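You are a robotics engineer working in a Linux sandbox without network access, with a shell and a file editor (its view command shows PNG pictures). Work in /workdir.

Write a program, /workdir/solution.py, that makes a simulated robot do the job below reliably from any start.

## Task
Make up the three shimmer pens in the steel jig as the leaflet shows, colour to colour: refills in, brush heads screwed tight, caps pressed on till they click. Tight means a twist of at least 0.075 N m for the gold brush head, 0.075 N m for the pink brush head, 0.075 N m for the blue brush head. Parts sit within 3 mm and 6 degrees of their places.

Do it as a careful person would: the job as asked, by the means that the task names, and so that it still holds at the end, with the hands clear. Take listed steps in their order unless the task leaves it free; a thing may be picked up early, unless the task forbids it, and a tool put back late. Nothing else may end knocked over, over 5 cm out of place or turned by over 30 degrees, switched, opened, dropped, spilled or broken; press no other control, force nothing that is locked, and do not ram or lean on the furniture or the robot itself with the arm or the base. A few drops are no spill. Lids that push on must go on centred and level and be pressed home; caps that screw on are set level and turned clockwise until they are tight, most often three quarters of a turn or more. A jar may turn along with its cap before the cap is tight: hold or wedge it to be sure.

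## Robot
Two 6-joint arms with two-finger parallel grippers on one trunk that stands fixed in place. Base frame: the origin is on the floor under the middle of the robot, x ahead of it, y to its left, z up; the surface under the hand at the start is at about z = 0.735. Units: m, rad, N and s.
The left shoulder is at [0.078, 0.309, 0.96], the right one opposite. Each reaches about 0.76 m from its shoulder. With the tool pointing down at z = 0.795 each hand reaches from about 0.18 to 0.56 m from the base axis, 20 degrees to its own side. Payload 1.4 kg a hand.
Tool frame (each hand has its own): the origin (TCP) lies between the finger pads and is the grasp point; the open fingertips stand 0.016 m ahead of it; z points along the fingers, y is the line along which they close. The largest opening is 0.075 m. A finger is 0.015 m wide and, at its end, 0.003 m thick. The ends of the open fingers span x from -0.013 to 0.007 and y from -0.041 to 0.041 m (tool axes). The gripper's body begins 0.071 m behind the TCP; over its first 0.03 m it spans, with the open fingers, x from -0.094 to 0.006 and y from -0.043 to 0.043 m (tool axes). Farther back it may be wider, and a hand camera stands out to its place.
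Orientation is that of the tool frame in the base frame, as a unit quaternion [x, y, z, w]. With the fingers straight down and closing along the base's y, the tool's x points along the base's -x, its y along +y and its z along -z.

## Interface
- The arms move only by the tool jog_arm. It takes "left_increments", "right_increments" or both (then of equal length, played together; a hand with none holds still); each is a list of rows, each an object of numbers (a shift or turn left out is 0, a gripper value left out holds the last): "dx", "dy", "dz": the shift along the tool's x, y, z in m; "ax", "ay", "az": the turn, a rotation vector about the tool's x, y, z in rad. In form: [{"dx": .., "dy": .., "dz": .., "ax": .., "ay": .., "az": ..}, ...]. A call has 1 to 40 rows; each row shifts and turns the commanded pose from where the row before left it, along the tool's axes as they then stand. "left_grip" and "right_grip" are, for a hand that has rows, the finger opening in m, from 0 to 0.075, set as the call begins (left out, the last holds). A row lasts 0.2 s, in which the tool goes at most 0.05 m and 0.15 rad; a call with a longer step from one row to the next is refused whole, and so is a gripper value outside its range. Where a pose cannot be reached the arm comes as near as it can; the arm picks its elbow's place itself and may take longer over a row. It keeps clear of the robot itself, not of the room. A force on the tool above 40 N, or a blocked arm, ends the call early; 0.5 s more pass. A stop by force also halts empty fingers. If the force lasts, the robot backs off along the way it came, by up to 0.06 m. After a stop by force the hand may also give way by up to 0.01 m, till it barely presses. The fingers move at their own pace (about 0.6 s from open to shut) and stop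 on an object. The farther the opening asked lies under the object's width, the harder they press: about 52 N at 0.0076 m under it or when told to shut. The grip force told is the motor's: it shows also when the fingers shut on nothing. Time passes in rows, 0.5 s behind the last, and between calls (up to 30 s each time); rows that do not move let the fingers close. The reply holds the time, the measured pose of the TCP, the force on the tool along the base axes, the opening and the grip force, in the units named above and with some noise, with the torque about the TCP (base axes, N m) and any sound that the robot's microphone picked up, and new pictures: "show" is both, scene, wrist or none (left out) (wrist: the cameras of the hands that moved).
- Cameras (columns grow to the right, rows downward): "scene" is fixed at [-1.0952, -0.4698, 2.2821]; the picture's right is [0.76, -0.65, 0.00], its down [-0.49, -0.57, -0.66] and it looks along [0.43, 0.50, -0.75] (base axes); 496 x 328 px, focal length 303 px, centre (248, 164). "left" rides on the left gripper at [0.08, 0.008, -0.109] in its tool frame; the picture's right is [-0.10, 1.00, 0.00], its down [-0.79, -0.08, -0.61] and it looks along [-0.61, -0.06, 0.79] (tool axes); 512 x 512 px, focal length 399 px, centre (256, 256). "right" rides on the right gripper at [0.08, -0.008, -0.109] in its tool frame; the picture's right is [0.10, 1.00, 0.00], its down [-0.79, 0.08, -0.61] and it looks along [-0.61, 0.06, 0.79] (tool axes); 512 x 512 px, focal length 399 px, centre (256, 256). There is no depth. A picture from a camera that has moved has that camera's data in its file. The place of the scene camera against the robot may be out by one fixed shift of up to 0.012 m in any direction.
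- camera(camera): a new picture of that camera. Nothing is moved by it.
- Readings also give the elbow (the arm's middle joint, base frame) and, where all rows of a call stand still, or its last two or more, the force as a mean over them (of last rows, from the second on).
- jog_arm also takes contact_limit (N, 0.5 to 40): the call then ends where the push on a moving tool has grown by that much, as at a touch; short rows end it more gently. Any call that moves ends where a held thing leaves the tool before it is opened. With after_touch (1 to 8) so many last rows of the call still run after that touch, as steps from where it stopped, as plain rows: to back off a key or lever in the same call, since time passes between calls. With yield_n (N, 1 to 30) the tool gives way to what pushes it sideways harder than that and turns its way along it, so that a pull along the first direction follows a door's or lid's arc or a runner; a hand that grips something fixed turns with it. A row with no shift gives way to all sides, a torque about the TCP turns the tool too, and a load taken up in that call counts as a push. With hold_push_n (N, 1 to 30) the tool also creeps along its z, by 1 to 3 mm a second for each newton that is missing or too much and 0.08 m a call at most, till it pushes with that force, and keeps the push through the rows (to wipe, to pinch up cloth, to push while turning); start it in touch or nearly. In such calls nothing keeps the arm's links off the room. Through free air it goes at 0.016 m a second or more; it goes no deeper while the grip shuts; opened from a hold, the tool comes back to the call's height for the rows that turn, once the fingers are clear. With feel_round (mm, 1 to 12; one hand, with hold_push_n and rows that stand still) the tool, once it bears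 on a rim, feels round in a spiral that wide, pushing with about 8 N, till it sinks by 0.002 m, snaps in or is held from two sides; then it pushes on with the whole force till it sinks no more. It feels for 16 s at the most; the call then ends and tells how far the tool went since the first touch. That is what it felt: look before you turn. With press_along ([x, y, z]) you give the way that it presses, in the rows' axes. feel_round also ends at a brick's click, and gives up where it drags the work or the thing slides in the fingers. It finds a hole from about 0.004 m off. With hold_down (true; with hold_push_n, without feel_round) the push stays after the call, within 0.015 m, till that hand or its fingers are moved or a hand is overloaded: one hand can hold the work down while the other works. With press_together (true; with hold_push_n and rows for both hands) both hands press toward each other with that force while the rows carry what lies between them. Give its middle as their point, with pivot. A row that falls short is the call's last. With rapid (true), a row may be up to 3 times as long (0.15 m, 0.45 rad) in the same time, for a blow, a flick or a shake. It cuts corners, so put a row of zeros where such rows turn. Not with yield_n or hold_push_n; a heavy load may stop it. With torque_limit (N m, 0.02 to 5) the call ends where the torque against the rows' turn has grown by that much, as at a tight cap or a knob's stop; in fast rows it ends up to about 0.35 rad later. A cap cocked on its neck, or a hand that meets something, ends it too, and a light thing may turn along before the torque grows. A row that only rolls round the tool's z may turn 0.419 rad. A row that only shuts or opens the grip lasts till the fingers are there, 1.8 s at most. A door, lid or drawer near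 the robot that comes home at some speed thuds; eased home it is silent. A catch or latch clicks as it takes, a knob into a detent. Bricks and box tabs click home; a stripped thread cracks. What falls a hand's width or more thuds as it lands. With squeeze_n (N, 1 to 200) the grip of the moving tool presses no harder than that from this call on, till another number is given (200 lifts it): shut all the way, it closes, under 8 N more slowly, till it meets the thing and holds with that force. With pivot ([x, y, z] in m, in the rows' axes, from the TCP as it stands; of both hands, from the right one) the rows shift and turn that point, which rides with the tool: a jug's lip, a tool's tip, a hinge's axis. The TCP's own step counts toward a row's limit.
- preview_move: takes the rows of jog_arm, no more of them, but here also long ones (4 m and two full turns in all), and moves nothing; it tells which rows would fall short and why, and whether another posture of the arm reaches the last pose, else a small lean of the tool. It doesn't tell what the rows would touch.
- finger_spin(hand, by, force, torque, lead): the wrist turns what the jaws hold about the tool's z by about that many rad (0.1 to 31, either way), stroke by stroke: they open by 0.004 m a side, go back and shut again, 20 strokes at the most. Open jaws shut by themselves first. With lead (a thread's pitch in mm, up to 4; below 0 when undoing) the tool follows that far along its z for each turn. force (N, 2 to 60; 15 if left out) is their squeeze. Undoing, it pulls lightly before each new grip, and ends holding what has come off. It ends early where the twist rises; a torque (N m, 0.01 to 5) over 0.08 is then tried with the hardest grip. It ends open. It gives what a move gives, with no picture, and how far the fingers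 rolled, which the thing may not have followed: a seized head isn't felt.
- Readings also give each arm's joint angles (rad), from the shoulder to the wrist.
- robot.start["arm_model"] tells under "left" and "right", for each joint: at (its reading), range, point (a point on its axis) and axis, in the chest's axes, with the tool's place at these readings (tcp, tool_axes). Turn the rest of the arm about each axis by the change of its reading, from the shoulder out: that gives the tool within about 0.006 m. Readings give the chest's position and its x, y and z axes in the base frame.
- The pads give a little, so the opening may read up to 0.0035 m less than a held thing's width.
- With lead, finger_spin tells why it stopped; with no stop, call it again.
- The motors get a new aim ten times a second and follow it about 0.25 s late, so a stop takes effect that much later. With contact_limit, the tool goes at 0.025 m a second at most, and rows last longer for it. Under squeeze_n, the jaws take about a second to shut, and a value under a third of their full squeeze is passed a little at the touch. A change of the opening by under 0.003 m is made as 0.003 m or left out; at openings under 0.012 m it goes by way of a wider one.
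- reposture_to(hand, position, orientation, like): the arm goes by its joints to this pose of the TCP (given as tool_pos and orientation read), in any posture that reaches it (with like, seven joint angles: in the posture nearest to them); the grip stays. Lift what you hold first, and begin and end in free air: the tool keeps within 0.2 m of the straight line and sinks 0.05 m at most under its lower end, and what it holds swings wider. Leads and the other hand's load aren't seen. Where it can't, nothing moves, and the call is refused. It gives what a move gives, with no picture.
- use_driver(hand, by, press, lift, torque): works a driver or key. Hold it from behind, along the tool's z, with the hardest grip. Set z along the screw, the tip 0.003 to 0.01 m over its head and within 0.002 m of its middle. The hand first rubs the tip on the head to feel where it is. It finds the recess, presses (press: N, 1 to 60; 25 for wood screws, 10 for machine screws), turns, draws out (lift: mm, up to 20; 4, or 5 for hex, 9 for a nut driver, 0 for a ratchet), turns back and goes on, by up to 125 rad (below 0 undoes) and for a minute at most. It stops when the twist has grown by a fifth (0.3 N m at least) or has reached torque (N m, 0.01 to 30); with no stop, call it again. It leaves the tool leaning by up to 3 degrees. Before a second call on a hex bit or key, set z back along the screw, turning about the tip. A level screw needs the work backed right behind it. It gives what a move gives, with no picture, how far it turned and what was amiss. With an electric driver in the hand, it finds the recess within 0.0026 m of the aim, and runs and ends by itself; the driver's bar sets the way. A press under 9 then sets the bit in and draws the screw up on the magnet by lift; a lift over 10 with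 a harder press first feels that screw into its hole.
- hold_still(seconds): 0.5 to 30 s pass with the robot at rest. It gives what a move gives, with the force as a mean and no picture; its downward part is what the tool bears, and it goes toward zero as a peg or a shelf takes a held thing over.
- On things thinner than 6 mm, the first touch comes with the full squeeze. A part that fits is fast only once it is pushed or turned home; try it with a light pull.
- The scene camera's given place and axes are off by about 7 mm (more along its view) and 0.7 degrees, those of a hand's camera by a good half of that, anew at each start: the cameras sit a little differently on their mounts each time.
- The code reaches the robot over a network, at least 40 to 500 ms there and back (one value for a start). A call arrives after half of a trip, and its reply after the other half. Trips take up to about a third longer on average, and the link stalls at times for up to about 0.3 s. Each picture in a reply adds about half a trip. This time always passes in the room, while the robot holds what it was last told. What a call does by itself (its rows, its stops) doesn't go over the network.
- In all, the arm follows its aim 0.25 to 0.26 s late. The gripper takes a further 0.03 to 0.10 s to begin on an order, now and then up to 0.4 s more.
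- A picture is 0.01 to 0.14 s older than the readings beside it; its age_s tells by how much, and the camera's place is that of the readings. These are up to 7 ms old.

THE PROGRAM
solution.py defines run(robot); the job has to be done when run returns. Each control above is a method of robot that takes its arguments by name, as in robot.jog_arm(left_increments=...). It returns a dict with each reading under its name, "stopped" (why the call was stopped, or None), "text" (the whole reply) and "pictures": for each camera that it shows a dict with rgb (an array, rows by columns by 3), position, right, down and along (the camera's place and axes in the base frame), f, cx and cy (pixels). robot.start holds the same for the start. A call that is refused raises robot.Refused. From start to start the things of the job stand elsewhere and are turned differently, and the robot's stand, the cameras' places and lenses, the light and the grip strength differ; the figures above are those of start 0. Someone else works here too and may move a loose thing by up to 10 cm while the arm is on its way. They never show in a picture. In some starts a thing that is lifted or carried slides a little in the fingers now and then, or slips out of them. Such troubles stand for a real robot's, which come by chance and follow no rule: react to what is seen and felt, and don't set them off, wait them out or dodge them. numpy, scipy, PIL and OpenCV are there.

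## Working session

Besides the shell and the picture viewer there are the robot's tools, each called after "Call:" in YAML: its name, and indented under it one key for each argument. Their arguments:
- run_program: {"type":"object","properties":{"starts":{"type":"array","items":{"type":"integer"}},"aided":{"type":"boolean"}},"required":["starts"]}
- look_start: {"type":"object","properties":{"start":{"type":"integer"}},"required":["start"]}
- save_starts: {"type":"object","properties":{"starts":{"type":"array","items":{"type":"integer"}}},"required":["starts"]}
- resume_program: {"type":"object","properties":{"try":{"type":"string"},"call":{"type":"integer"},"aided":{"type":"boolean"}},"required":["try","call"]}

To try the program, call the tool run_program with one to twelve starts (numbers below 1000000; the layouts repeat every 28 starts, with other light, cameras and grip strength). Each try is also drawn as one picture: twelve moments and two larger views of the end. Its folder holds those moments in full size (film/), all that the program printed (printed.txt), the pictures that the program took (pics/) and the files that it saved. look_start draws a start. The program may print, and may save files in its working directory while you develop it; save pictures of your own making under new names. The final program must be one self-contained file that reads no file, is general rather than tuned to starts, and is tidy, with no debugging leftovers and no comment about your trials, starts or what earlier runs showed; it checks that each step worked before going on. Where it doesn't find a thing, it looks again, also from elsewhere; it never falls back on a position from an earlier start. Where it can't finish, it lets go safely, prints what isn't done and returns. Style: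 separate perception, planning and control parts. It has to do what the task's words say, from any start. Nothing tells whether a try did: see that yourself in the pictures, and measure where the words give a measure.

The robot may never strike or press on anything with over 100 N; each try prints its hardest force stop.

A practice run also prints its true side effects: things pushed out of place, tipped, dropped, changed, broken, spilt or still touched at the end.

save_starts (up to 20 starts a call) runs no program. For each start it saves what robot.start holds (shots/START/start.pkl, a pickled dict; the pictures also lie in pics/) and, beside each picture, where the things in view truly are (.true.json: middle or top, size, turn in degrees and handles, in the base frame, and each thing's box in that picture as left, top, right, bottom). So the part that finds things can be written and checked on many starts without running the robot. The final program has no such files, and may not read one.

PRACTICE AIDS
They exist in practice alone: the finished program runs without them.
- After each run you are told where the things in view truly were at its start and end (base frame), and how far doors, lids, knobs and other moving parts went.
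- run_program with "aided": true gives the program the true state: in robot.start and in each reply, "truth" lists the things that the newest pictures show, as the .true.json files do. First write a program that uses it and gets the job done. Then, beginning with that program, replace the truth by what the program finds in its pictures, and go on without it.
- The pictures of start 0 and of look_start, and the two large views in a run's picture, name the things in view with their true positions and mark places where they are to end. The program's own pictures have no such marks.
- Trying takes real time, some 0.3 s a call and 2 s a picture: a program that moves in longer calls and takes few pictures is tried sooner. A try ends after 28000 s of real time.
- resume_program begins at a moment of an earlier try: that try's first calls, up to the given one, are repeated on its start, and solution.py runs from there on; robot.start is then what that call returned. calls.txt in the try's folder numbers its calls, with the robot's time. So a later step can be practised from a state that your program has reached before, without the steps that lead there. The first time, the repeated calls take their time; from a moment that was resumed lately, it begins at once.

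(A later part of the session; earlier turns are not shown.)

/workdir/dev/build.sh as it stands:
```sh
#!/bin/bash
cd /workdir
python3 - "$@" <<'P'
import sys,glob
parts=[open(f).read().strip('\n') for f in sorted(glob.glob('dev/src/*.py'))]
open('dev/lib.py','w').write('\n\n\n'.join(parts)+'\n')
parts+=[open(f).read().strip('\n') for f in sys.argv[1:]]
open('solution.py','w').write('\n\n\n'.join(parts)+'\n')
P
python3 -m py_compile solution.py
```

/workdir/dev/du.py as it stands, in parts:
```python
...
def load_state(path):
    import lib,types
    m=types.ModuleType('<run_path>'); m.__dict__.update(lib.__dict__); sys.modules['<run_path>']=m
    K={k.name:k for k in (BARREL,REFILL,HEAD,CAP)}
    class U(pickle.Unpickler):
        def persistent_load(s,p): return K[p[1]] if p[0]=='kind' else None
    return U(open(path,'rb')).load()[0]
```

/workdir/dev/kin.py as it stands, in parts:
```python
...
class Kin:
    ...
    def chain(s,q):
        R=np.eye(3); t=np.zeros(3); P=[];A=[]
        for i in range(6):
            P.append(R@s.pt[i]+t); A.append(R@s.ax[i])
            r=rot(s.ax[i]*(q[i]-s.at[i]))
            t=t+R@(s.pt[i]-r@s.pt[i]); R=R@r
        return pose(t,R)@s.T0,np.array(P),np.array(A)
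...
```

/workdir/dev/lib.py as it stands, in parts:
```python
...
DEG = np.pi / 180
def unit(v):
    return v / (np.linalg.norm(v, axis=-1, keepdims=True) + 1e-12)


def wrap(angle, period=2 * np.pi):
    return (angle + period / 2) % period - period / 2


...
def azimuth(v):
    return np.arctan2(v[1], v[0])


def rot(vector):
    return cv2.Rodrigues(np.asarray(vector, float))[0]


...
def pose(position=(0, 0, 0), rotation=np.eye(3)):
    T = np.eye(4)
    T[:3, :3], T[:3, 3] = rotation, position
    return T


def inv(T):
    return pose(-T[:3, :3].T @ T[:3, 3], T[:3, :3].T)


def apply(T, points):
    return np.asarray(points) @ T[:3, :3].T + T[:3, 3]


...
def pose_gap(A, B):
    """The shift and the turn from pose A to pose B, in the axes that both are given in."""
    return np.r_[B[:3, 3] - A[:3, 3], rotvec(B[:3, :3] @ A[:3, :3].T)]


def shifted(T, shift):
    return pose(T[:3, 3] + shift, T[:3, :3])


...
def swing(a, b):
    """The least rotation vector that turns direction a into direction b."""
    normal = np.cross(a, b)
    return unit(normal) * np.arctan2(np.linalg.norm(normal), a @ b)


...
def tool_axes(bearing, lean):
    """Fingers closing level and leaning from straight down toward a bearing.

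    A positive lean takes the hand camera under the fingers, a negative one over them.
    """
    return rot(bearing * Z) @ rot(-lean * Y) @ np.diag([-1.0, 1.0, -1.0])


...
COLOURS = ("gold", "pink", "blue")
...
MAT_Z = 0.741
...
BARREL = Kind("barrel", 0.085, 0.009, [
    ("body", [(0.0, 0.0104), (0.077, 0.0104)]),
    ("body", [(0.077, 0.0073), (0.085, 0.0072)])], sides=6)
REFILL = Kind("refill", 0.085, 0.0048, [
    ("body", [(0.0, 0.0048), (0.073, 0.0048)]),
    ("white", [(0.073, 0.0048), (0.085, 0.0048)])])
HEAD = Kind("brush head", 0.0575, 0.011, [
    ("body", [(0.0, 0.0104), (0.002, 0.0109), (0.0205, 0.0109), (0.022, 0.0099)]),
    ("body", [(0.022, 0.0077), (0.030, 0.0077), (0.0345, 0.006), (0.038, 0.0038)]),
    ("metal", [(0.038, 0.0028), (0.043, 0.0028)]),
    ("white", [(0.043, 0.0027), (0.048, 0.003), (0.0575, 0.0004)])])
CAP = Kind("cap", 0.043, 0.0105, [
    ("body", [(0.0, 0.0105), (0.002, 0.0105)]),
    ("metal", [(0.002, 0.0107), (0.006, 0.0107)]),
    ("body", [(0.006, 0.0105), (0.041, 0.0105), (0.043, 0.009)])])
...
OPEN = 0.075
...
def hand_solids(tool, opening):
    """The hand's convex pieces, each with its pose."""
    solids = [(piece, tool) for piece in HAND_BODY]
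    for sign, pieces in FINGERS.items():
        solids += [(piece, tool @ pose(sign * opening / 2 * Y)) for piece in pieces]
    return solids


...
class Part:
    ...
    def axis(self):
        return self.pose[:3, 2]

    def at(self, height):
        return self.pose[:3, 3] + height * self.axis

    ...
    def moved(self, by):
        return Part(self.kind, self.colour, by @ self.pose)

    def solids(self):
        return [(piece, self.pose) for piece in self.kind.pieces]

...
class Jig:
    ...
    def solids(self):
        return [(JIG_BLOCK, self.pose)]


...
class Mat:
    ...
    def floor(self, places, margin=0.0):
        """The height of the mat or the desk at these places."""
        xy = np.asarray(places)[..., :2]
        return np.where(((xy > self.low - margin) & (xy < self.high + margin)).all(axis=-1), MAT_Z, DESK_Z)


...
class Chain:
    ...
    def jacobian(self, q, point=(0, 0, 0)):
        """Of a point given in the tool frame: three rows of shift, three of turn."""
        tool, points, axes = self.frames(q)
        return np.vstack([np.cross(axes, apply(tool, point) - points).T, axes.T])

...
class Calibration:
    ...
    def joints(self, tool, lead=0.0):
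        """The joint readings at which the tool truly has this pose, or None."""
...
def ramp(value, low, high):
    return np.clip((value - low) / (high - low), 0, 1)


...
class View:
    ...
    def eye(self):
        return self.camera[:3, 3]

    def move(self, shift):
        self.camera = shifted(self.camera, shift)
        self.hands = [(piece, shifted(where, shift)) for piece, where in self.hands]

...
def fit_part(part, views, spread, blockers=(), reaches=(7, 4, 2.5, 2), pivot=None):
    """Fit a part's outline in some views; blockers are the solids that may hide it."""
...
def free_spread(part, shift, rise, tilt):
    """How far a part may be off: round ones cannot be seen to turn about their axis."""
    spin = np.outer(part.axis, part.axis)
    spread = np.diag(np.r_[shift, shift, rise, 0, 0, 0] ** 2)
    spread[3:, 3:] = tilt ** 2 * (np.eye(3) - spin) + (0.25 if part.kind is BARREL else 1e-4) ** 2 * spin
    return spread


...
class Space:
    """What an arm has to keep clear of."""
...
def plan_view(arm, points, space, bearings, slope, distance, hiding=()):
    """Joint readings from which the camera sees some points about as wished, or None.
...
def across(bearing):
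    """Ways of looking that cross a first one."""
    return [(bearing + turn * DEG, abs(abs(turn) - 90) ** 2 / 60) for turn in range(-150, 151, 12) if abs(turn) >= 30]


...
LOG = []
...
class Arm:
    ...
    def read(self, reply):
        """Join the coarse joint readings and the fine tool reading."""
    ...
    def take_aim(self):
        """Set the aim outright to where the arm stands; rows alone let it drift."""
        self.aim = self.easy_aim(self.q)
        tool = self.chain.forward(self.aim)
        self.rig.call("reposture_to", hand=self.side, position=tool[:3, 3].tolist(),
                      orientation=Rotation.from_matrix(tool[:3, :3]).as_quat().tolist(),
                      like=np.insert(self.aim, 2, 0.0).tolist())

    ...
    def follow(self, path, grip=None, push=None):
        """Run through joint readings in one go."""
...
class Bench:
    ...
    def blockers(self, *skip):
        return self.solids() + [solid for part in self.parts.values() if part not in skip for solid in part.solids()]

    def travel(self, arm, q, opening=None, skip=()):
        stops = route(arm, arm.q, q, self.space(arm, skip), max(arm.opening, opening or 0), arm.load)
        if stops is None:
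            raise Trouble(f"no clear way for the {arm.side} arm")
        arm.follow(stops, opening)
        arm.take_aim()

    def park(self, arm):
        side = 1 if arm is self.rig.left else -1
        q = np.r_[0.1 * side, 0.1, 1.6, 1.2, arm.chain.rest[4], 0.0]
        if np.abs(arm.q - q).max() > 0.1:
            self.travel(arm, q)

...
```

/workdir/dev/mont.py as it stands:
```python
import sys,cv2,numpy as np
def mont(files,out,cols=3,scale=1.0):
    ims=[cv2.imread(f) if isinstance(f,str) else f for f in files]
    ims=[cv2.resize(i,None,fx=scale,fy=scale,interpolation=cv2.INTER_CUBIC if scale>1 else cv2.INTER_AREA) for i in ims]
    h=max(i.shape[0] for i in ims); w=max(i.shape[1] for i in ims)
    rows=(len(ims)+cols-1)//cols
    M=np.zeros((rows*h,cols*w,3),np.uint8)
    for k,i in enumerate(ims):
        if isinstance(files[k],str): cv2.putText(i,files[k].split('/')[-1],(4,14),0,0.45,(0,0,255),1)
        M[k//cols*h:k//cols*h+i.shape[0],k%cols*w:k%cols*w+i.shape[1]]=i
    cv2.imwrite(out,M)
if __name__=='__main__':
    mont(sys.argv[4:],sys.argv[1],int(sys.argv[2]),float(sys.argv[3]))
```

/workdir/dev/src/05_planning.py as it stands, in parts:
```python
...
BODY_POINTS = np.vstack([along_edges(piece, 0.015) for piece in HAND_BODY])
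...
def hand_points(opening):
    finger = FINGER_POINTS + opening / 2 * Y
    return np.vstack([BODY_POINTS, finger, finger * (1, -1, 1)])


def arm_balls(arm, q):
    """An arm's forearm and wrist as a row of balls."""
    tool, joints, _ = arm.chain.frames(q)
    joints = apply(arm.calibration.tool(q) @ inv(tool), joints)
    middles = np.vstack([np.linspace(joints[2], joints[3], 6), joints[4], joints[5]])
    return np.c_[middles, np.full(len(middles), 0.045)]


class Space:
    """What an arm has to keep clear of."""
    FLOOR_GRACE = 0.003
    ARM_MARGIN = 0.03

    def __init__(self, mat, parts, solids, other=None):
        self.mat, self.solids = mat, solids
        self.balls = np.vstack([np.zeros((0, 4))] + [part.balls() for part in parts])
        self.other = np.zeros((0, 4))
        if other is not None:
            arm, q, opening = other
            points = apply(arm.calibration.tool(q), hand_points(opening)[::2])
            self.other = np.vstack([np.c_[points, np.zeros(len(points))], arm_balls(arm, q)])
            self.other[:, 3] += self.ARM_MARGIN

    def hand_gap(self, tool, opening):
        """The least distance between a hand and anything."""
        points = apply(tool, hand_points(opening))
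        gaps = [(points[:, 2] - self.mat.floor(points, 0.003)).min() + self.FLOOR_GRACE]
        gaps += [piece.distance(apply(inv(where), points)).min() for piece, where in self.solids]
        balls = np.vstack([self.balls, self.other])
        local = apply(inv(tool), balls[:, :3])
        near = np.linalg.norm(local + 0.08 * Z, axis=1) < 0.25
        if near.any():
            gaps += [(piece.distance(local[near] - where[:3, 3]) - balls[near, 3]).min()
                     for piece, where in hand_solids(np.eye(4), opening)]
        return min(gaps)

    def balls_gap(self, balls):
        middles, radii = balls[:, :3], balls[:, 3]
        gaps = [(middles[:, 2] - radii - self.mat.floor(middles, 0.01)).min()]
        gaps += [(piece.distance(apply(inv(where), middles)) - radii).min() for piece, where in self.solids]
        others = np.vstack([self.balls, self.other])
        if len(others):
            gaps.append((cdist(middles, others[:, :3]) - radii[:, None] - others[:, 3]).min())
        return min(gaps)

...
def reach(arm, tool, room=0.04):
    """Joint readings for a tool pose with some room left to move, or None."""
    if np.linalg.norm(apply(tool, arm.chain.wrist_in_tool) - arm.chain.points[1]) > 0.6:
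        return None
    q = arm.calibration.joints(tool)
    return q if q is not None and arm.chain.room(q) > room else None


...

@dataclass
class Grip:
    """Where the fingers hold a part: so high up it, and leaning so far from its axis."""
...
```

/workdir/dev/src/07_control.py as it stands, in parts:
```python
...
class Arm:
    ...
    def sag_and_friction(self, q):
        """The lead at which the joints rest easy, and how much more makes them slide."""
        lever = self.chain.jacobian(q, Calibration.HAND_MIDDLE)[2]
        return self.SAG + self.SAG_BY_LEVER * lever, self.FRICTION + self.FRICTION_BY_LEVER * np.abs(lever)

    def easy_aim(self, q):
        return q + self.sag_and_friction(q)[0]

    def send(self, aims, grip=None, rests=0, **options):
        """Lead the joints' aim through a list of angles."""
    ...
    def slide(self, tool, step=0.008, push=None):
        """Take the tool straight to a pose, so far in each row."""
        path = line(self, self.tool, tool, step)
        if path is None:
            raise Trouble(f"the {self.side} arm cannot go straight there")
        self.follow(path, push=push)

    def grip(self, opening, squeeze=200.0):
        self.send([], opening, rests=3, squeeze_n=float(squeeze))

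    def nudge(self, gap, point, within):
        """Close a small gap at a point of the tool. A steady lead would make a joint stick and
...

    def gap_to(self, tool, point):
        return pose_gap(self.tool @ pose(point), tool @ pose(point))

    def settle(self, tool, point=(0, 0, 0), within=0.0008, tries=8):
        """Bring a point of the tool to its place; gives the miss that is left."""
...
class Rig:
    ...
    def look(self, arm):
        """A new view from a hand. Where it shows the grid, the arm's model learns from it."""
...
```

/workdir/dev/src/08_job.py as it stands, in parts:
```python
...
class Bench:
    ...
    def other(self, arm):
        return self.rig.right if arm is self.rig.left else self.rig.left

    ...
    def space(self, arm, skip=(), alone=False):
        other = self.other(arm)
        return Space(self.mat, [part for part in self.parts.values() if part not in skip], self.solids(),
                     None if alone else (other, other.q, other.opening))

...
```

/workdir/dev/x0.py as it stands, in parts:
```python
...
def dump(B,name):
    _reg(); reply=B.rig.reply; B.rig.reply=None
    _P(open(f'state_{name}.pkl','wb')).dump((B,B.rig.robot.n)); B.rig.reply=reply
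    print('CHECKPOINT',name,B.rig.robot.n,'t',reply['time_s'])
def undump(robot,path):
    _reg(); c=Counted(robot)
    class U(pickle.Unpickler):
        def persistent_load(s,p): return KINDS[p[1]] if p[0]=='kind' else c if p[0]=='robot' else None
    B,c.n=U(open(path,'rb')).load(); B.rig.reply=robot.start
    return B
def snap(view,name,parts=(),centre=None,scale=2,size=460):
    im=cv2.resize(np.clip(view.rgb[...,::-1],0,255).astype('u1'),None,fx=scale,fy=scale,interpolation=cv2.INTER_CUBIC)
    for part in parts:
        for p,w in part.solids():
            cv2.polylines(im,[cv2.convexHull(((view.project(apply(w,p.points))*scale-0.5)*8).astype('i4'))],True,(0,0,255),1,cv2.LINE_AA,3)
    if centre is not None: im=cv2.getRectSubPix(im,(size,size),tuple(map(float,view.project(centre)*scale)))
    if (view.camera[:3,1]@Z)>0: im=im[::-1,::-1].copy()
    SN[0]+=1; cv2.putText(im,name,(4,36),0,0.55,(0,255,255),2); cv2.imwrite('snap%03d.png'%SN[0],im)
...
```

View /tmp/m.png

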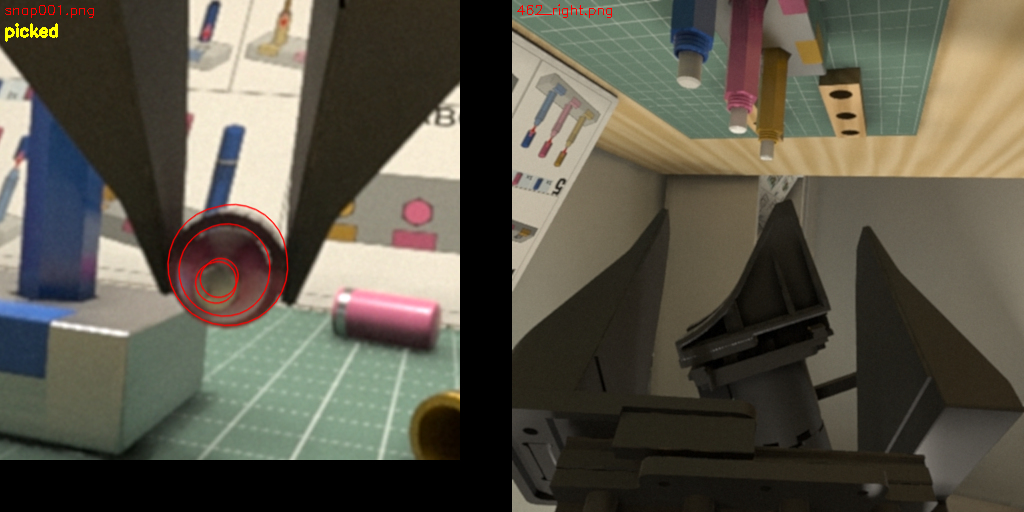

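```bash
cd /workdir
python3 - <<'E'
p='/workdir/dev/src/05_planning.py'; s=open(p).read()
old=s[s.index('class Space:'):s.index('    def balls_gap')]
new='''class Space:
    """What an arm has to keep clear of; others are (arm, joint readings, opening)."""
    ARM_MARGIN = 0.03

    def __init__(self, mat, parts, solids, others=()):
        self.mat, self.solids = mat, solids
        balls = [np.zeros((0, 4))] + [part.balls() for part in parts]
        for arm, q, opening in others:
            points = apply(arm.calibration.tool(q), hand_points(opening)[::2])
            balls.append(np.vstack([np.c_[points, np.zeros(len(points))], arm_balls(arm, q)])
                         + (0, 0, 0, self.ARM_MARGIN))
        self.balls = np.vstack(balls)

    def hand_gap(self, tool, opening):
        """The least distance between a hand and anything; its fingertips may come near the floor."""
        own = hand_points(opening)
        points = apply(tool, own)
        gaps = [(points[:, 2] - self.mat.floor(points, 0.003) + 0.008 * ramp(own[:, 2], -0.03, 0.0)).min()]
        gaps += [piece.distance(apply(inv(where), points)).min() for piece, where in self.solids]
        local = apply(inv(tool), self.balls[:, :3])
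        near = np.linalg.norm(local + 0.08 * Z, axis=1) < 0.25
        if near.any():
            gaps += [(piece.distance(local[near] - where[:3, 3]) - self.balls[near, 3]).min()
                     for piece, where in hand_solids(np.eye(4), opening)]
        return min(gaps)

'''
s=s.replace(old,new)
s=s.replace('''        others = np.vstack([self.balls, self.other])
        if len(others):
            gaps.append((cdist(middles, others[:, :3]) - radii[:, None] - others[:, 3]).min())
''','''        if len(self.balls):
            gaps.append((cdist(middles, self.balls[:, :3]) - radii[:, None] - self.balls[:, 3]).min())
''')
s=s[:s.index('@dataclass\nclass Grip')]
s+='''# ---- grips ----

@dataclass
class Style:
    """How a kind of part is held: so high up it, so far ahead of the TCP at least, coming in so wide open."""
    height: float
    depth: float
    opening: float


STYLES = {BARREL: Style(0.066, 0.002, 0.036), REFILL: Style(0.080, 0.009, 0.026),
          HEAD: Style(0.012, 0.008, 0.04), CAP: Style(0.024, 0.006, 0.04)}
APPROACH = 0.035


@dataclass
class Hold:
    """A way to take a part: the tool's pose, and the part as it will then sit in the tool frame."""
    tool: np.ndarray
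    opening: float
    load: Part
    cost: float = 0.0

    @property
    def lean(self):
        """The tool's lean once the part is held upright."""
        return np.arctan2(-self.load.axis[0], -self.load.axis[2])


@dataclass
class Seat:
    """Where a part is to end, and how far above that it meets the mouth that it goes in or on."""
    pose: np.ndarray
    travel: float


def grasp_pose(point, bearing, lean, depth):
    return pose(point, tool_axes(bearing, lean)) @ pose(-depth * Z)


def spins(kind):
    return np.arange(0, 360, 60 if kind is BARREL else 10) * DEG


def holds(part, mat, rough=False):
    """The ways to take a part. Rough ones, askew or by its ends, only serve to lay it elsewhere."""
    style = STYLES[part.kind]
    if abs(part.axis[2]) > 0.8:
        point = part.at(style.height) if part.axis[2] > 0 else part.middle
        for bearing, lean in itertools.product(azimuth(part.pose[:3, 0]) + spins(part.kind), range(10, 66, 5)):
            tool = grasp_pose(point, bearing, lean * DEG, style.depth)
            yield Hold(tool, style.opening, part.moved(inv(tool)), lean * DEG)
        return
    point = part.at(style.height) if not rough or part.kind is HEAD else part.middle
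    turns = (0, 90, 180, 270) if rough and part.kind is CAP else (0, 180)
    skews = (0, 12, -12, 24, -24, 36, -36) if rough else (0,)
    for turn, skew, lean in itertools.product(turns, skews, range(-36, 53, 4)):
        opening = min(OPEN, (part.kind.length + 0.022 if turn % 180 else style.opening) + 0.0004 * abs(skew))
        bearing = azimuth(part.axis) + turn * DEG
        for depth in np.arange(style.depth, 0.0145, 0.0005):
            tool = grasp_pose(point, bearing + skew * DEG, lean * DEG, depth)
            tips = apply(tool, hand_points(opening)[len(BODY_POINTS):])
            if (tips[:, 2] - mat.floor(tips, 0.002)).min() > 0.28 * part.kind.radius:
                load = part.moved(inv(grasp_pose(point, bearing, lean * DEG, depth)))
                yield Hold(tool, opening, load, abs(skew) / 12 + 0.5 * bool(turn % 180) + rough * abs(lean - 10) * DEG)
                break


def strain(arm, space, tools, opening):
    """From 0 up: how near these tool poses take the hand to things and the joints to their ends."""
    readings = []
    for tool in tools:
        readings.append(reach(arm, tool, 0.05))
        if readings[-1] is None:
            return np.inf
    gap = min(space.hand_gap(tool, opening) for tool in tools)
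    if gap < 0.005:
        return np.inf
    room = min(arm.chain.room(q) for q in readings)
    yaw = abs(readings[0][4] - arm.chain.rest[4])
    return 120 * max(0.014 - gap, 0) + 6 * max(0.22 - room, 0) + 0.5 * yaw


def taking_strain(arm, space, hold):
    racked = hold.load.moved(hold.tool).axis[2] > 0.8
    tools = [hold.tool, hold.tool @ pose(-APPROACH * Z), shifted(hold.tool, (0.04 if racked else 0.025) * Z)]
    return hold.cost + strain(arm, space, tools, hold.opening)


def plan_placing(arm, space, load, seat):
    """The least strain of seating a held part, and its pose in the seat."""
    options = []
    for spin in spins(load.kind):
        goal = seat.pose @ pose(rotation=rot(spin * Z))
        tool = goal @ inv(load.pose)
        if tool[:3, 2] @ unit((goal[:3, 3] - arm.chain.points[0]) * (1, 1, 0)) > -0.05:
            tools = [tool, shifted(tool, (seat.travel + 0.012) * Z), tool @ pose(-0.03 * Z)]
            options.append((strain(arm, space, tools, STYLES[load.kind].opening), goal))
    return min(options, key=lambda option: option[0], default=(np.inf, None))


class Fetching:
    """Plans how one arm gets a part in a grip that can seat it."""

    def __init__(self, arm, part, seat, space, seat_space):
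        self.arm, self.part, self.seat, self.space, self.seat_space = arm, part, seat, space, seat_space
        self.placing = {}

    def direct(self, part):
        """The least strain of taking and seating a part that is so placed, and the hold for it."""
        best = np.inf, None
        for hold in holds(part, self.space.mat):
            if 8 * DEG < hold.lean < 79 * DEG:
                key = round(hold.lean / (2 * DEG))
                taking = taking_strain(self.arm, self.space, hold) if self.placing.get(key, 0) < np.inf else np.inf
                if taking < best[0]:
                    if key not in self.placing:
                        self.placing[key] = plan_placing(self.arm, self.seat_space, hold.load, self.seat)[0]
                    best = min(best, (taking + self.placing[key], hold), key=lambda option: option[0])
        return best

    def relay(self):
        """A hold, and a tool pose that lays the part where it can be taken directly; or None."""
        options = [(taking_strain(self.arm, self.space, hold), hold) for hold in holds(self.part, self.space.mat, True)]
        options = sorted((option for option in options if option[0] < np.inf), key=lambda option: option[0])
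        for _, hold in options[:40:5]:
            tool = self.laying(hold.load, hold.opening)
            if tool is not None:
                return hold, tool
        return None

    def laying(self, load, opening):
        """The tool pose that best lays a held part on the mat for taking it again, or None."""
        mat, foot = self.space.mat, self.arm.chain.points[0]
        margin = load.kind.length / 2 + 0.008
        places = np.array(list(itertools.product(*[np.arange(low + margin, high - margin, 0.02)
                                                   for low, high in zip(mat.low, mat.high)])))
        places = np.c_[places, np.full(len(places), MAT_Z + load.kind.radius + 0.0005)]
        spare = np.array([self.space.balls_gap(np.r_[place + 0.1 * Z, 0.0][None] - (0, 0, 0.1, 0), False) for place in places])
        distance = np.linalg.norm((places - foot)[:, :2], axis=1)
        order = np.argsort(distance + 0.1 * np.linalg.norm(places - self.part.middle, axis=1) - np.minimum(spare, 0.07))
        lean = 20 * DEG if abs(load.axis[1]) > 0.7 else wrap(np.arctan2(load.axis[2], load.axis[0]), np.pi)
        found = []
        for place in [places[i] for i in order if spare[i] > 0.035 and distance[i] < 0.48][:30]:
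            for turn in range(-100, 101, 25):
                tool = pose(rotation=tool_axes(azimuth(place - foot) + turn * DEG, lean))
                tool = shifted(tool, place - apply(tool, load.middle))
                laid = load.moved(tool)
                if self.space.balls_gap(laid.balls(), False) > 0.018:
                    cost = strain(self.arm, self.space, [tool, tool @ pose(-APPROACH * Z)], opening)
                    cost += self.direct(laid)[0] if cost < np.inf else 0
                    found += [(cost, tool)] * (cost < np.inf)
            if len(found) >= 6:
                break
        return min(found, key=lambda option: option[0])[1] if found else None
'''
s=s.replace('''    def balls_gap(self, balls):
        middles, radii = balls[:, :3], balls[:, 3]
        gaps = [(middles[:, 2] - radii - self.mat.floor(middles, 0.01)).min()]
''','''    def balls_gap(self, balls, floor=True):
        middles, radii = balls[:, :3], balls[:, 3]
        gaps = [(middles[:, 2] - radii - self.mat.floor(middles, 0.01)).min() if floor else 1.0]
''').replace("self.space.balls_gap(np.r_[place + 0.1 * Z, 0.0][None] - (0, 0, 0.1, 0), False)","self.space.balls_gap(np.r_[place, 0.0][None], False)").replace("[(cost, tool)] * (cost < np.inf)","[(cost, tool)] if cost < np.inf else []")
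open(p,'w').write(s)
p='/workdir/dev/src/08_job.py'; s=open(p).read()
s=s.replace("None if alone else (other, other.q, other.opening))","[] if alone else [(other, other.q, other.opening)])")
open(p,'w').write(s)
E
dev/build.sh; cat > dev/t26.py <<'E'
from du import *
import time
B=load_state('/workdir/runs/021_start3/state_refills.pkl'); arm=B.rig.right
for kind,z,tr in ((HEAD,0.078,0.02),(CAP,0.099,0.035)):
  for c in COLOURS:
    t=time.time(); part=B.parts[kind,c]; barrel=B.parts[BARREL,c]
    F=Fetching(arm,part,Seat(pose(barrel.at(z)),tr),B.space(arm,[part],True),B.space(arm,[part,barrel],True))
    s,h=F.direct(part); print(part,part.middle*1e3,'direct',s,h and h.lean/DEG,'%.1f s'%(time.time()-t))
    if not h:
        r=F.relay()
        if r: 
            h,T=r; laid=h.load.moved(T); print('   relay cost',h.cost,'lean',np.arccos(-h.tool[2,2])/DEG,h.opening,'to',laid.middle*1e3,laid.axis,'then',F.direct(laid)[0],F.direct(laid)[1].lean/DEG,'%.1f s'%(time.time()-t))
        else: print('   no relay')
import glob,json
R=[]
for f in glob.glob('/workdir/shots/*/pics/*.true.json')+glob.glob('/workdir/shots/*/*.true.json'):
    d=json.load(open(f)); d=d if isinstance(d,list) else d.get('things',d)
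    for t in (d if isinstance(d,list) else d.values()):
        if isinstance(t,dict) and ('cap' in t.get('name','') or 'head' in t.get('name','')): R.append((t['name'].split()[-1],int(f.split('/')[3])%28,t['name'],*t['centre']))
R=sorted(set(R),key=lambda r:-np.hypot(r[3]-0.06,r[4]+0.3)); print(len(R))
for k in ('cap','head'): print(k,[(r[1],round(float(np.hypot(r[3]-0.06,r[4]+0.3)),3)) for r in R if r[0]==k][:25])
E
cd dev; python3 t26.py
```

```text
gold brush head [ 539.87 -288.94  751.74] direct inf None 0.0 s
   relay cost 1.0349065850398866 lean 7.999999999999981 0.0448 to [ 410.75 -213.25  752.5 ] [-0.02 -0.95  0.3 ] then 0.4755722436779604 72.78023949070786 27.3 s
pink brush head [429.26 -94.86 752.25] direct inf None 0.0 s
   no relay
blue brush head [ 355.4  -248.11  744.57] direct 0.4295174447419396 76.10234757949947 0.6 s
gold cap [ 502.21 -144.21  751.89] direct inf None 0.0 s
   relay cost 0.03490658503988659 lean 7.999999999999981 0.04 to [ 403.5 -200.5  752. ] [ 0.49 -0.82 -0.3 ] then 0.6201453227744934 75.47199442308694 5.0 s
pink cap [ 640.42 -109.2   750.81] direct inf None 0.0 s
   relay cost 2.593411945678072 lean 44.0 0.049600000000000005 to [ 423.5 -280.5  752. ] [0.02 0.19 0.98] then 1.0256381838688977 29.66941157088036 14.5 s
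blue cap [ 630.07 -171.22  752.06] direct inf None 0.0 s
   no relay
117
cap [(18, 0.646), (14, 0.631), (5, 0.624), (25, 0.616), (24, 0.608), (10, 0.606), (8, 0.606), (19, 0.604), (18, 0.603), (13, 0.602), (6, 0.601), (2, 0.598), (7, 0.592), (11, 0.591), (4, 0.59), (26, 0.59), (11, 0.589), (18, 0.589), (16, 0.587), (22, 0.587), (27, 0.583), (12, 0.582), (7, 0.582), (21, 0.582), (12, 0.577)]
head [(14, 0.499), (17, 0.496), (12, 0.487), (23, 0.487), (16, 0.485), (21, 0.483), (26, 0.482), (1, 0.478), (9, 0.475), (13, 0.473), (18, 0.465), (17, 0.457), (4, 0.456), (7, 0.456), (5, 0.455), (11, 0.435), (24, 0.431), (0, 0.429), (10, 0.427), (23, 0.416), (22, 0.405), (19, 0.404), (6, 0.401), (19, 0.393), (12, 0.393)]
```

```bash
cd /workdir && python3 - <<'E'
p='/workdir/dev/src/05_planning.py'; s=open(p).read()
s=s.replace("wrap(np.arctan2(load.axis[2], load.axis[0]), np.pi)","-wrap(np.arctan2(load.axis[2], load.axis[0]), np.pi)")
old=s[s.index("    turns = (0, 90, 180, 270) if rough"):s.index("def strain(")]
new='''    turns = (0,) if not rough else (0, 90, 180, 270) if part.kind is CAP else (0, 180)
    skews = (0, 12, -12, 24, -24, 36, -36) if rough else (0,)
    for turn, skew, lean in itertools.product(turns, skews, range(-36, 53 if rough else 9, 4)):
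        opening = min(OPEN, (part.kind.length + 0.022 if turn % 180 else style.opening) + 0.0004 * abs(skew))
        bearing = azimuth(part.axis) + turn * DEG
        tips = apply(grasp_pose(point, bearing + skew * DEG, lean * DEG, 0), hand_points(opening)[len(BODY_POINTS):])
        lack = 0.28 * part.kind.radius - (tips[:, 2] - mat.floor(tips, 0.002)).min()
        depth = max(style.depth, lack / np.cos(lean * DEG))
        if depth < 0.0148:
            load = part.moved(inv(grasp_pose(point, bearing, lean * DEG, depth)))
            yield Hold(grasp_pose(point, bearing + skew * DEG, lean * DEG, depth), opening, load,
                       abs(skew) / 12 + 0.5 * bool(turn % 180) + rough * abs(lean - 10) * DEG)


'''
s=s.replace(old,new)
open(p,'w').write(s)
E
dev/build.sh; cd dev; sed -i '/^import glob,json/,$d' t26.py; python3 t26.py
```

```text
gold brush head [ 539.87 -288.94  751.74] direct inf None 0.0 s
   relay cost 0.03490658503988659 lean 11.999999999999986 0.04 to [ 410.75 -193.25  752.5 ] [-0.12  0.99  0.  ] then 0.612683527357246 74.0 2.7 s
pink brush head [429.26 -94.86 752.25] direct inf None 0.0 s
   relay cost 0.5934119456780721 lean 44.0 0.04 to [ 410.75 -153.25  752.5 ] [-0.61  0.79 -0.  ] then 0.5911749783402526 66.0 2.9 s
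blue brush head [ 355.4  -248.11  744.57] direct 0.46841328326425974 76.10234757949947 0.5 s
gold cap [ 502.21 -144.21  751.89] direct inf None 0.0 s
   relay cost 0.03490658503988659 lean 7.999999999999981 0.04 to [ 403.5 -180.5  752. ] [ 0.94  0.33 -0.  ] then 0.4035360242465387 78.0 4.6 s
pink cap [ 640.42 -109.2   750.81] direct inf None 0.0 s
   relay cost 2.593411945678072 lean 44.0 0.049600000000000005 to [ 403.5 -180.5  752. ] [-0.56  0.83  0.  ] then 0.4921302602815962 78.0 2.1 s
blue cap [ 630.07 -171.22  752.06] direct inf None 0.0 s
   relay cost 0.4537856055185257 lean 36.0 0.04 to [ 403.5 -180.5  752. ] [ 0.94  0.33 -0.  ] then 0.4390562280490818 78.0 2.3 s
```

```bash
cd /workdir && python3 - <<'E'
p='/workdir/dev/src/07_control.py'; s=open(p).read()
s=s.replace('''    def gap_to(self, tool, point):''','''    def dipping(self, point, depth):
        """The shift of a point of the tool that sinks so deep by the shoulder alone."""
        way = self.chain.jacobian(self.q, point)[:3, 1]
        return way * depth / -way[2]

    def dip(self, point, depth):
        """Lower a point of the tool by the shoulder alone: the other joints stick, so its way is known."""
        turn = np.eye(6)[1] * depth / -self.chain.jacobian(self.q, point)[2, 1]
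        sag, friction = self.sag_and_friction(self.q)
        start = self.q + sag + np.sign(turn) * friction
        self.send([start + turn * share for share in (0.2, 0.6, 1.0, 1.2)])
        self.send([self.easy_aim(self.q)])

    def gap_to(self, tool, point):''')
open(p,'w').write(s)
E
cat > dev/x4h.py <<'E'
def tr(B,name):
    t=B.rig.robot.truth.get(name); return t and {k:v for k,v in t.items() if k not in ('name','box','size','handles')}
def take(B,arm,part,hold):
    B.travel(arm,reach(arm,hold.tool@pose(-APPROACH*Z)),hold.opening)
    v=B.rig.look(arm); f=fit_part(part,[v],free_spread(part,0.002,0.0007,0.05),B.blockers(part))
    print('prefit',v.on_grid,'%.2f'%f.support,pose_gap(part.pose,f.pose)*1e3); snap(v,'pre',[Part(part.kind,part.colour,f.pose)],part.middle)
    T=shifted(hold.tool,apply(f.pose@inv(part.pose),hold.tool[:3,3])-hold.tool[:3,3]); part.pose=f.pose
    arm.slide(shifted(T,0.003*Z),0.005); m=arm.settle(T,within=0.001)
    arm.grip(0.0,20); print('settle %.1f'%(m*1e3),arm.steps,'width',arm.opening,arm.grip_force,'moved',arm.gap_to(T,(0,0,0))*1e3)
    del B.parts[part.kind,part.colour]; arm.load=Part(part.kind,part.colour,hold.load.pose.copy())
    arm.slide(shifted(arm.tool,0.03*Z),0.005)
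def watch(B,arm,points,tools):
    eye=B.other(arm)
    space=Space(B.mat,list(B.parts.values()),B.solids(),[(arm,arm.calibration.joints(t),0.04) for t in tools])
    hiding=hand_solids(tools[0],arm.opening)+[(q,w) for q,w in B.blockers() if np.linalg.norm(w[:2,3]-points[0][:2])>0.02]
    B.travel(eye,plan_view(eye,points,space,across(azimuth(tools[0][:3,1])+np.pi/2),35*DEG,0.22,hiding),OPEN); return eye
def sight(B,arm,eye,barrel,name=None):
    views=[B.rig.look(arm),B.rig.look(eye)]; part=arm.load.moved(arm.tool); hid=B.blockers(barrel)+part.solids()
    f=fit_part(barrel,[v for v in views if v.on_grid],free_spread(barrel,0.001,0.0005,0.02),hid,(5,3,2)); barrel.pose=f.pose; sup=[f.support]
    for v in views:
        if not v.on_grid:
            g=fit_part(barrel,[v],[0.002]*3+[0.002]*3,hid,(8,4,2.5,2)); d=barrel.middle-Part(BARREL,'',g.pose).middle; v.move(d); sup.append((round(g.support,2),d*1e3))
    f=fit_part(part,views,free_spread(part,0.002,0.002,0.06),B.blockers(),(7,4,2.5,2)); d=pose_gap(part.pose,f.pose); part.pose=f.pose; arm.load=part.moved(inv(arm.tool))
    print(' held %.2f'%f.support,f.count,d*1e3,'barrel',sup,'\n    rel',(part.at(0)-barrel.at(0.085))*1e3,'tilt',swing(barrel.axis,part.axis)/DEG)
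    if name:
        for v in views: snap(v,name,[part,barrel],barrel.at(0.095),2.5 if v is views[1] else 1.7)
    return part
def set_on(B,kind,colour,seat_z,mouths):
    rig=B.rig; arm=rig.right; part=B.parts[kind,colour]; barrel=B.parts[BARREL,colour]
    B.park(rig.left); seat=Seat(pose(barrel.at(seat_z)),mouths[0]-seat_z)
    for k in range(3):
        F=Fetching(arm,part,seat,B.space(arm,[part],True),B.space(arm,[part,barrel,B.parts.get((HEAD,colour))],True))
        hold=F.direct(part)[1]
        if hold: break
        hold,T=F.relay(); take(B,arm,part,hold)
        B.travel(arm,reach(arm,shifted(T,0.025*Z))); arm.slide(shifted(T,0.003*Z),0.004); arm.settle(T,within=0.001)
        part=arm.load.moved(arm.tool); arm.grip(hold.opening,20); arm.load=None; B.parts[kind,colour]=part; arm.slide(arm.tool@pose(-APPROACH*Z))
        v=rig.look(arm); f=fit_part(part,[v],free_spread(part,0.004,0.0007,0.2),B.blockers(part),(14,8,4,2.5,2)); print('laid',f.support,pose_gap(part.pose,f.pose)*1e3); part.pose=f.pose; snap(v,'laid',[part],part.middle)
    print(part,'lean',hold.lean/DEG); take(B,arm,part,hold)
    _,goal=plan_placing(arm,F.seat_space,arm.load,seat); R=goal[:3,:3]
    T=pose(barrel.at(mouths[0]+0.012),R)@inv(arm.load.pose)
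    B.travel(arm,reach(arm,T)); eye=watch(B,arm,[barrel.at(0.07),barrel.at(mouths[0]+0.015)],[T,goal@inv(arm.load.pose)])
    sight(B,arm,eye,barrel,'above')
    for z in mouths:
        tip=arm.load.pose[:3,3]
        hover=pose(barrel.at(z)-arm.dipping(tip,0.003),R); arm.slide(hover@inv(arm.load.pose),0.002); arm.settle(hover@inv(arm.load.pose),tip)
        for k in range(6):
            part=sight(B,arm,eye,barrel,str(z) if k==0 else None); h=part.at(0)[2]-barrel.at(z)[2]
            gap=pose_gap(part.pose,pose(barrel.at(z)-arm.dipping(tip,np.clip(h,0.0015,0.004)),R)); gap[5]=0; print('    gap',gap*1e3)
            if np.linalg.norm(gap[:3])<0.0005: break
            arm.nudge(gap,tip,0.0004)
        arm.dip(tip,h+0.004); print('  dipped',z,(arm.load.moved(arm.tool).at(0)-barrel.at(0.085))*1e3)
        sight(B,arm,eye,barrel,'dipped')
    return arm,eye,barrel,R
E
cat > dev/x3.py <<'E'
def run(robot):
    B=undump(robot,'/workdir/runs/021_start3/state_refills.pkl'); rig=B.rig
    arm,eye,barrel,R=set_on(B,HEAD,'blue',0.078,(0.098,0.085)); print(tr(B,'blue brush head'))
    arm.slide(pose(barrel.at(0.078),R)@inv(arm.load.pose),0.002); part=sight(B,arm,eye,barrel,'pressed'); print(tr(B,'blue brush head'))
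    dump(B,'head_on')
    arm.grip(0.04); arm.load=None; B.parts[HEAD,'blue']=part; arm.slide(arm.tool@pose(-0.035*Z))
    for v in [rig.look(arm),rig.look(eye)]: snap(v,'left',[],barrel.at(0.095),3)
    print(tr(B,'blue brush head'),tr(B,'blue pen barrel'),tr(B,'blue shimmer refill'))
    dump(B,'head_left')
E
dev/build.sh dev/x0.py dev/x4h.py dev/x3.py
```

```text
(no output)
```

Call:
resume_program:
  try: "021_start3"
  call: 419
  aided: true

```text
start 3: the program ran to its end; ended at 563 s after 58 calls; force stops 0; side effects: none; picture: runs/024_start3/film.png
truly, at the start (base frame, m): gold pen barrel middle [0.47, 0.25, 0.783], turned -90.0 degrees; pink shimmer refill middle [0.57, 0.305, 0.783], turned -90.0 degrees; blue pen barrel middle [0.47, 0.305, 0.783], turned -90.0 degrees; gold pen cap middle [0.517, -0.144, 0.752], turned -41.0 degrees; blue brush head middle [0.371, -0.249, 0.746], turned -121.0 degrees; blue t-shirt middle [0.391, -0.706, 0.765], its own corners (two of the hem, then the upper outer ends) [[0.359, -0.718, 0.744], [0.385, -0.725, 0.736], [0.449, -0.793, 0.736], [0.364, -0.607, 0.737]], the middle of its top edge [0.435, -0.69, 0.737], 21% lying open
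truly, at the end (base frame, m): gold pen barrel middle [0.505, 0.09, 0.791], turned -90.0 degrees; gold shimmer refill middle [0.506, 0.09, 0.803], turned -110.0 degrees; pink pen barrel middle [0.505, 0.03, 0.791], turned -90.0 degrees; pink shimmer refill middle [0.505, 0.03, 0.803], turned -121.0 degrees; blue pen barrel middle [0.505, -0.03, 0.791], turned -89.0 degrees; gold brush head middle [0.554, -0.286, 0.751], turned 108.0 degrees; gold pen cap middle [0.516, -0.146, 0.751], turned -123.0 degrees; pink brush head middle [0.444, -0.093, 0.752], turned 102.0 degrees; pink pen cap middle [0.656, -0.111, 0.752], turned -13.0 degrees; blue brush head middle [0.505, -0.03, 0.86], turned -137.0 degrees; blue pen cap middle [0.647, -0.173, 0.752], turned -52.0 degrees; steel pen jig middle [0.505, 0.03, 0.756], turned -90.0 degrees; green project board middle [0.555, 0.03, 0.749], turned -90.0 degrees; shimmer pen leaflet middle [0.834, 0.011, 0.868], turned -90.0 degrees
blue brush head lean 76.10234757949947
prefit True 0.73 [  1.7    0.73  -3.82 -58.89 -99.5  -66.92]
settle 0.9 2 width 0.0205 16.2 moved [-0.21 -0.41 -1.24 -5.83 -6.6  19.29]
 held 0.47 98 [  1.23   0.25  -0.43  62.04 -99.23   0.05] barrel [0.651685393258427, (0.85, array([-0.67, -1.11, -0.02]))] 
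    rel [-0.58 -1.85 19.36] tilt [ 2.71 -4.96 -0.03]
 held 0.46 95 [-0.09  0.21  0.    0.18 -1.92 -0.01] barrel [0.6590909090909091, (0.84, array([-0.87, -0.93,  0.09]))] 
    rel [ 0.59  0.12 16.18] tilt [-0.07 -0.35 -0.  ]
    gap [ 0.01  0.15  0.   -4.83  4.38  0.  ]
  dipped 0.098 [-0.87 -1.02  8.19]
 held 0.47 96 [-0.26 -0.01 -0.21 -7.36  1.29  0.06] barrel [0.7037037037037037, (0.84, array([-1.31, -0.81,  0.01]))] 
    rel [-1.18 -1.11  7.93] tilt [-0.93  0.37  0.01]
 held 0.54 104 [  0.26  -0.34   0.09 -24.5    1.79  -0.15] barrel [0.7567567567567568, (0.84, array([-1.01, -0.53,  0.05]))] 
    rel [ 1.44 -0.59  3.03] tilt [-1.88 -0.47  0.01]
    gap [-0.81  0.96  0.   32.65  3.56  0.  ]
 held 0.50 98 [ 0.83 -1.05  0.   24.3  -1.18 -0.02] barrel [0.8611111111111112, (0.83, array([ 0.14, -2.01,  0.14]))] 
    rel [1.09 0.39 2.96] tilt [ 0.2  -0.12 -0.  ]
    gap [-0.49 -0.03  0.   -1.49 -0.92  0.  ]
  dipped 0.085 [ 0.1  -0.63 -3.98]
 held 0.51 97 [-0.24  0.99 -0.4  -0.15 -0.13  0.  ] barrel [0.8360655737704918, (0.89, array([-0.03, -0.96, -1.12]))] 
    rel [-0.29 -0.68 -4.14] tilt [ 0.41 -0.04 -0.  ]
{'centre': [0.505, -0.03, 0.86], 'yaw': -138.0, 'tilt': 0, 'foot_top_z': [0.831, 0.888]}
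 held 0.55 104 [ -0.97  -0.09  -0.05 -19.23  26.19   0.05] barrel [0.8305084745762712, (0.85, array([-0.54, -0.71, -1.27]))] 
    rel [-0.28 -0.78 -3.97] tilt [ 0.52 -0.11 -0.01]
{'centre': [0.507, -0.029, 0.86], 'yaw': -137.0, 'tilt': 1, 'foot_top_z': [0.831, 0.888]}
CHECKPOINT head_on 472 t 557.5
{'centre': [0.505, -0.03, 0.86], 'yaw': -137.0, 'tilt': 0, 'foot_top_z': [0.831, 0.888]} {'centre': [0.505, -0.03, 0.791], 'yaw': -89.0, 'tilt': 0, 'foot_top_z': [0.749, 0.834]} None
CHECKPOINT head_left 477 t 562.3
```

```bash
cd /workdir && python3 dev/mont.py /tmp/m.png 6 0.62 runs/024_start3/snap0*.png
```

```text
(no output)
```

View /tmp/m.png

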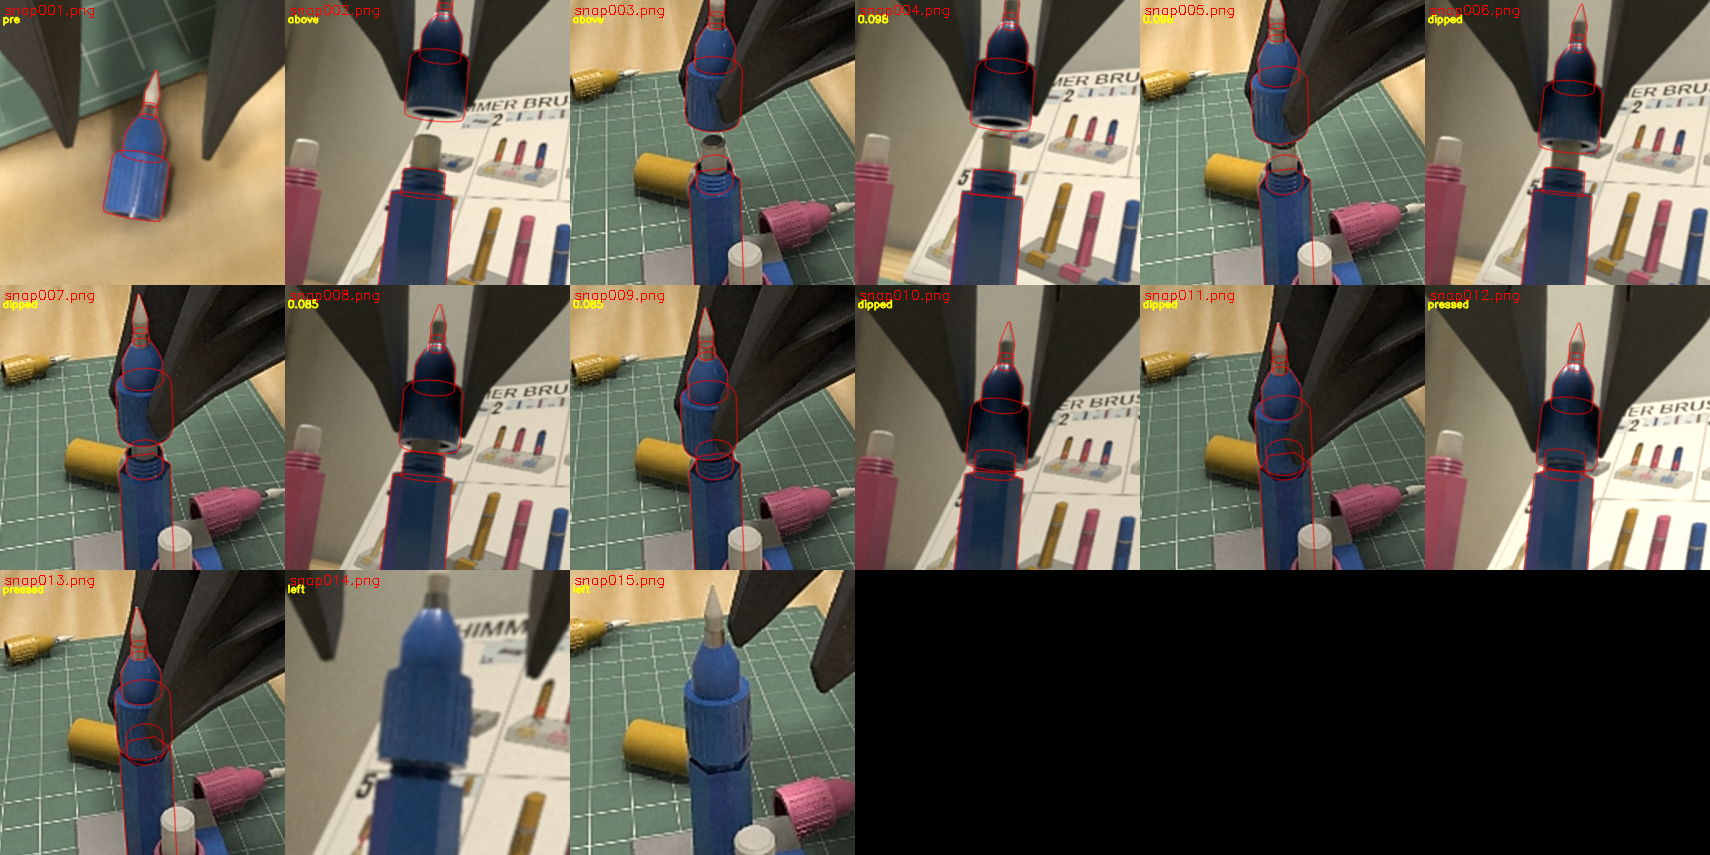

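```bash
cd /workdir && cat > dev/x5h.py <<'E'
def plan_strokes(B,arm,point,skip):
    space=B.space(arm,skip,True); own=azimuth(point-arm.chain.points[0]); best=None
    for lean in range(15,56,5):
        ok=[t for t in range(-70,71,5) if strain(arm,space,[grasp_pose(point,own+t*DEG,lean*DEG,0.008)],0.032)<1.5]
        print(lean,ok and (min(ok),max(ok),len(ok)))
        if ok and (best is None or max(ok)-min(ok)-lean>best[0]): best=(max(ok)-min(ok)-lean,lean*DEG,own+max(ok)*DEG,own+min(ok)*DEG)
    return best[1:]
def arc(arm,point,lean,b0,b1,step):
    return [reach(arm,grasp_pose(point,b,lean,0.008),0.0) for b in np.linspace(b0,b1,int(abs(b1-b0)/step)+2)[1:]]
def headfit(B,views,head,barrel):
    f=fit_part(barrel,[v for v in views if v.on_grid],free_spread(barrel,0.001,0.0005,0.02),B.blockers(barrel),(5,3,2)); barrel.pose=f.pose
    g=fit_part(head,[v for v in views if v.on_grid],free_spread(head,0.001,0.002,0.02),B.blockers(head),(5,3,2)); head.pose=g.pose
    return '%.2f %.2f %.2f'%(f.support,g.support,(head.at(0)-barrel.at(0.085))[2]*1e3)
E
cat > dev/x3.py <<'E'
def run(robot):
    B=undump(robot,'/workdir/runs/024_start3/state_head_left.pkl'); rig=B.rig; arm=rig.right
    head,barrel=B.parts[HEAD,'blue'],B.parts[BARREL,'blue']; point=head.at(0.013)
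    lean,b0,b1=plan_strokes(B,arm,point,[head,barrel]); print(lean/DEG,b0/DEG,b1/DEG)
    B.park(rig.left)
    T=grasp_pose(point,b0,lean,0.008); B.travel(arm,reach(arm,T@pose(-0.04*Z)),0.036); rig.look(arm); arm.slide(T,0.005)
    tip=0.008*Z
    for k in range(10):
        arm.settle(T,tip,0.001); arm.grip(0.0,8); w=(arm.opening,arm.grip_force)
        bs=np.linspace(b0,b1,4)
        for a,b in zip(bs,bs[1:]):
            arm.follow(arc(arm,point,lean,a,b,3*DEG),push=(tip,np.r_[0,0,-2.0,0,0,0]))
            e=LOG[-1]; print('    lag',(e[2]-e[4])*1e3,'lead',(e[3]-e[4])*1e3,e[5],e[6],(apply(arm.tool,tip)-point)*1e3, rig.reply['text'][-80:] if 'ound' in rig.reply['text'] else '')
        arm.grip(0.036,8); v=rig.look(arm); snap(v,'s%d'%k,[],point,1.7)
        print(k,w,tr(B,'blue brush head'),tr(B,'blue pen barrel'))
        arm.follow(arc(arm,point,lean,b1,b0,6*DEG)); arm.take_aim()
    print(rig.reply['text'])
    pickle.dump([l for l in LOG],open('log.pkl','wb'))
E
dev/build.sh dev/x0.py dev/x4h.py dev/x5h.py dev/x3.py
```

```text
(no output)
```

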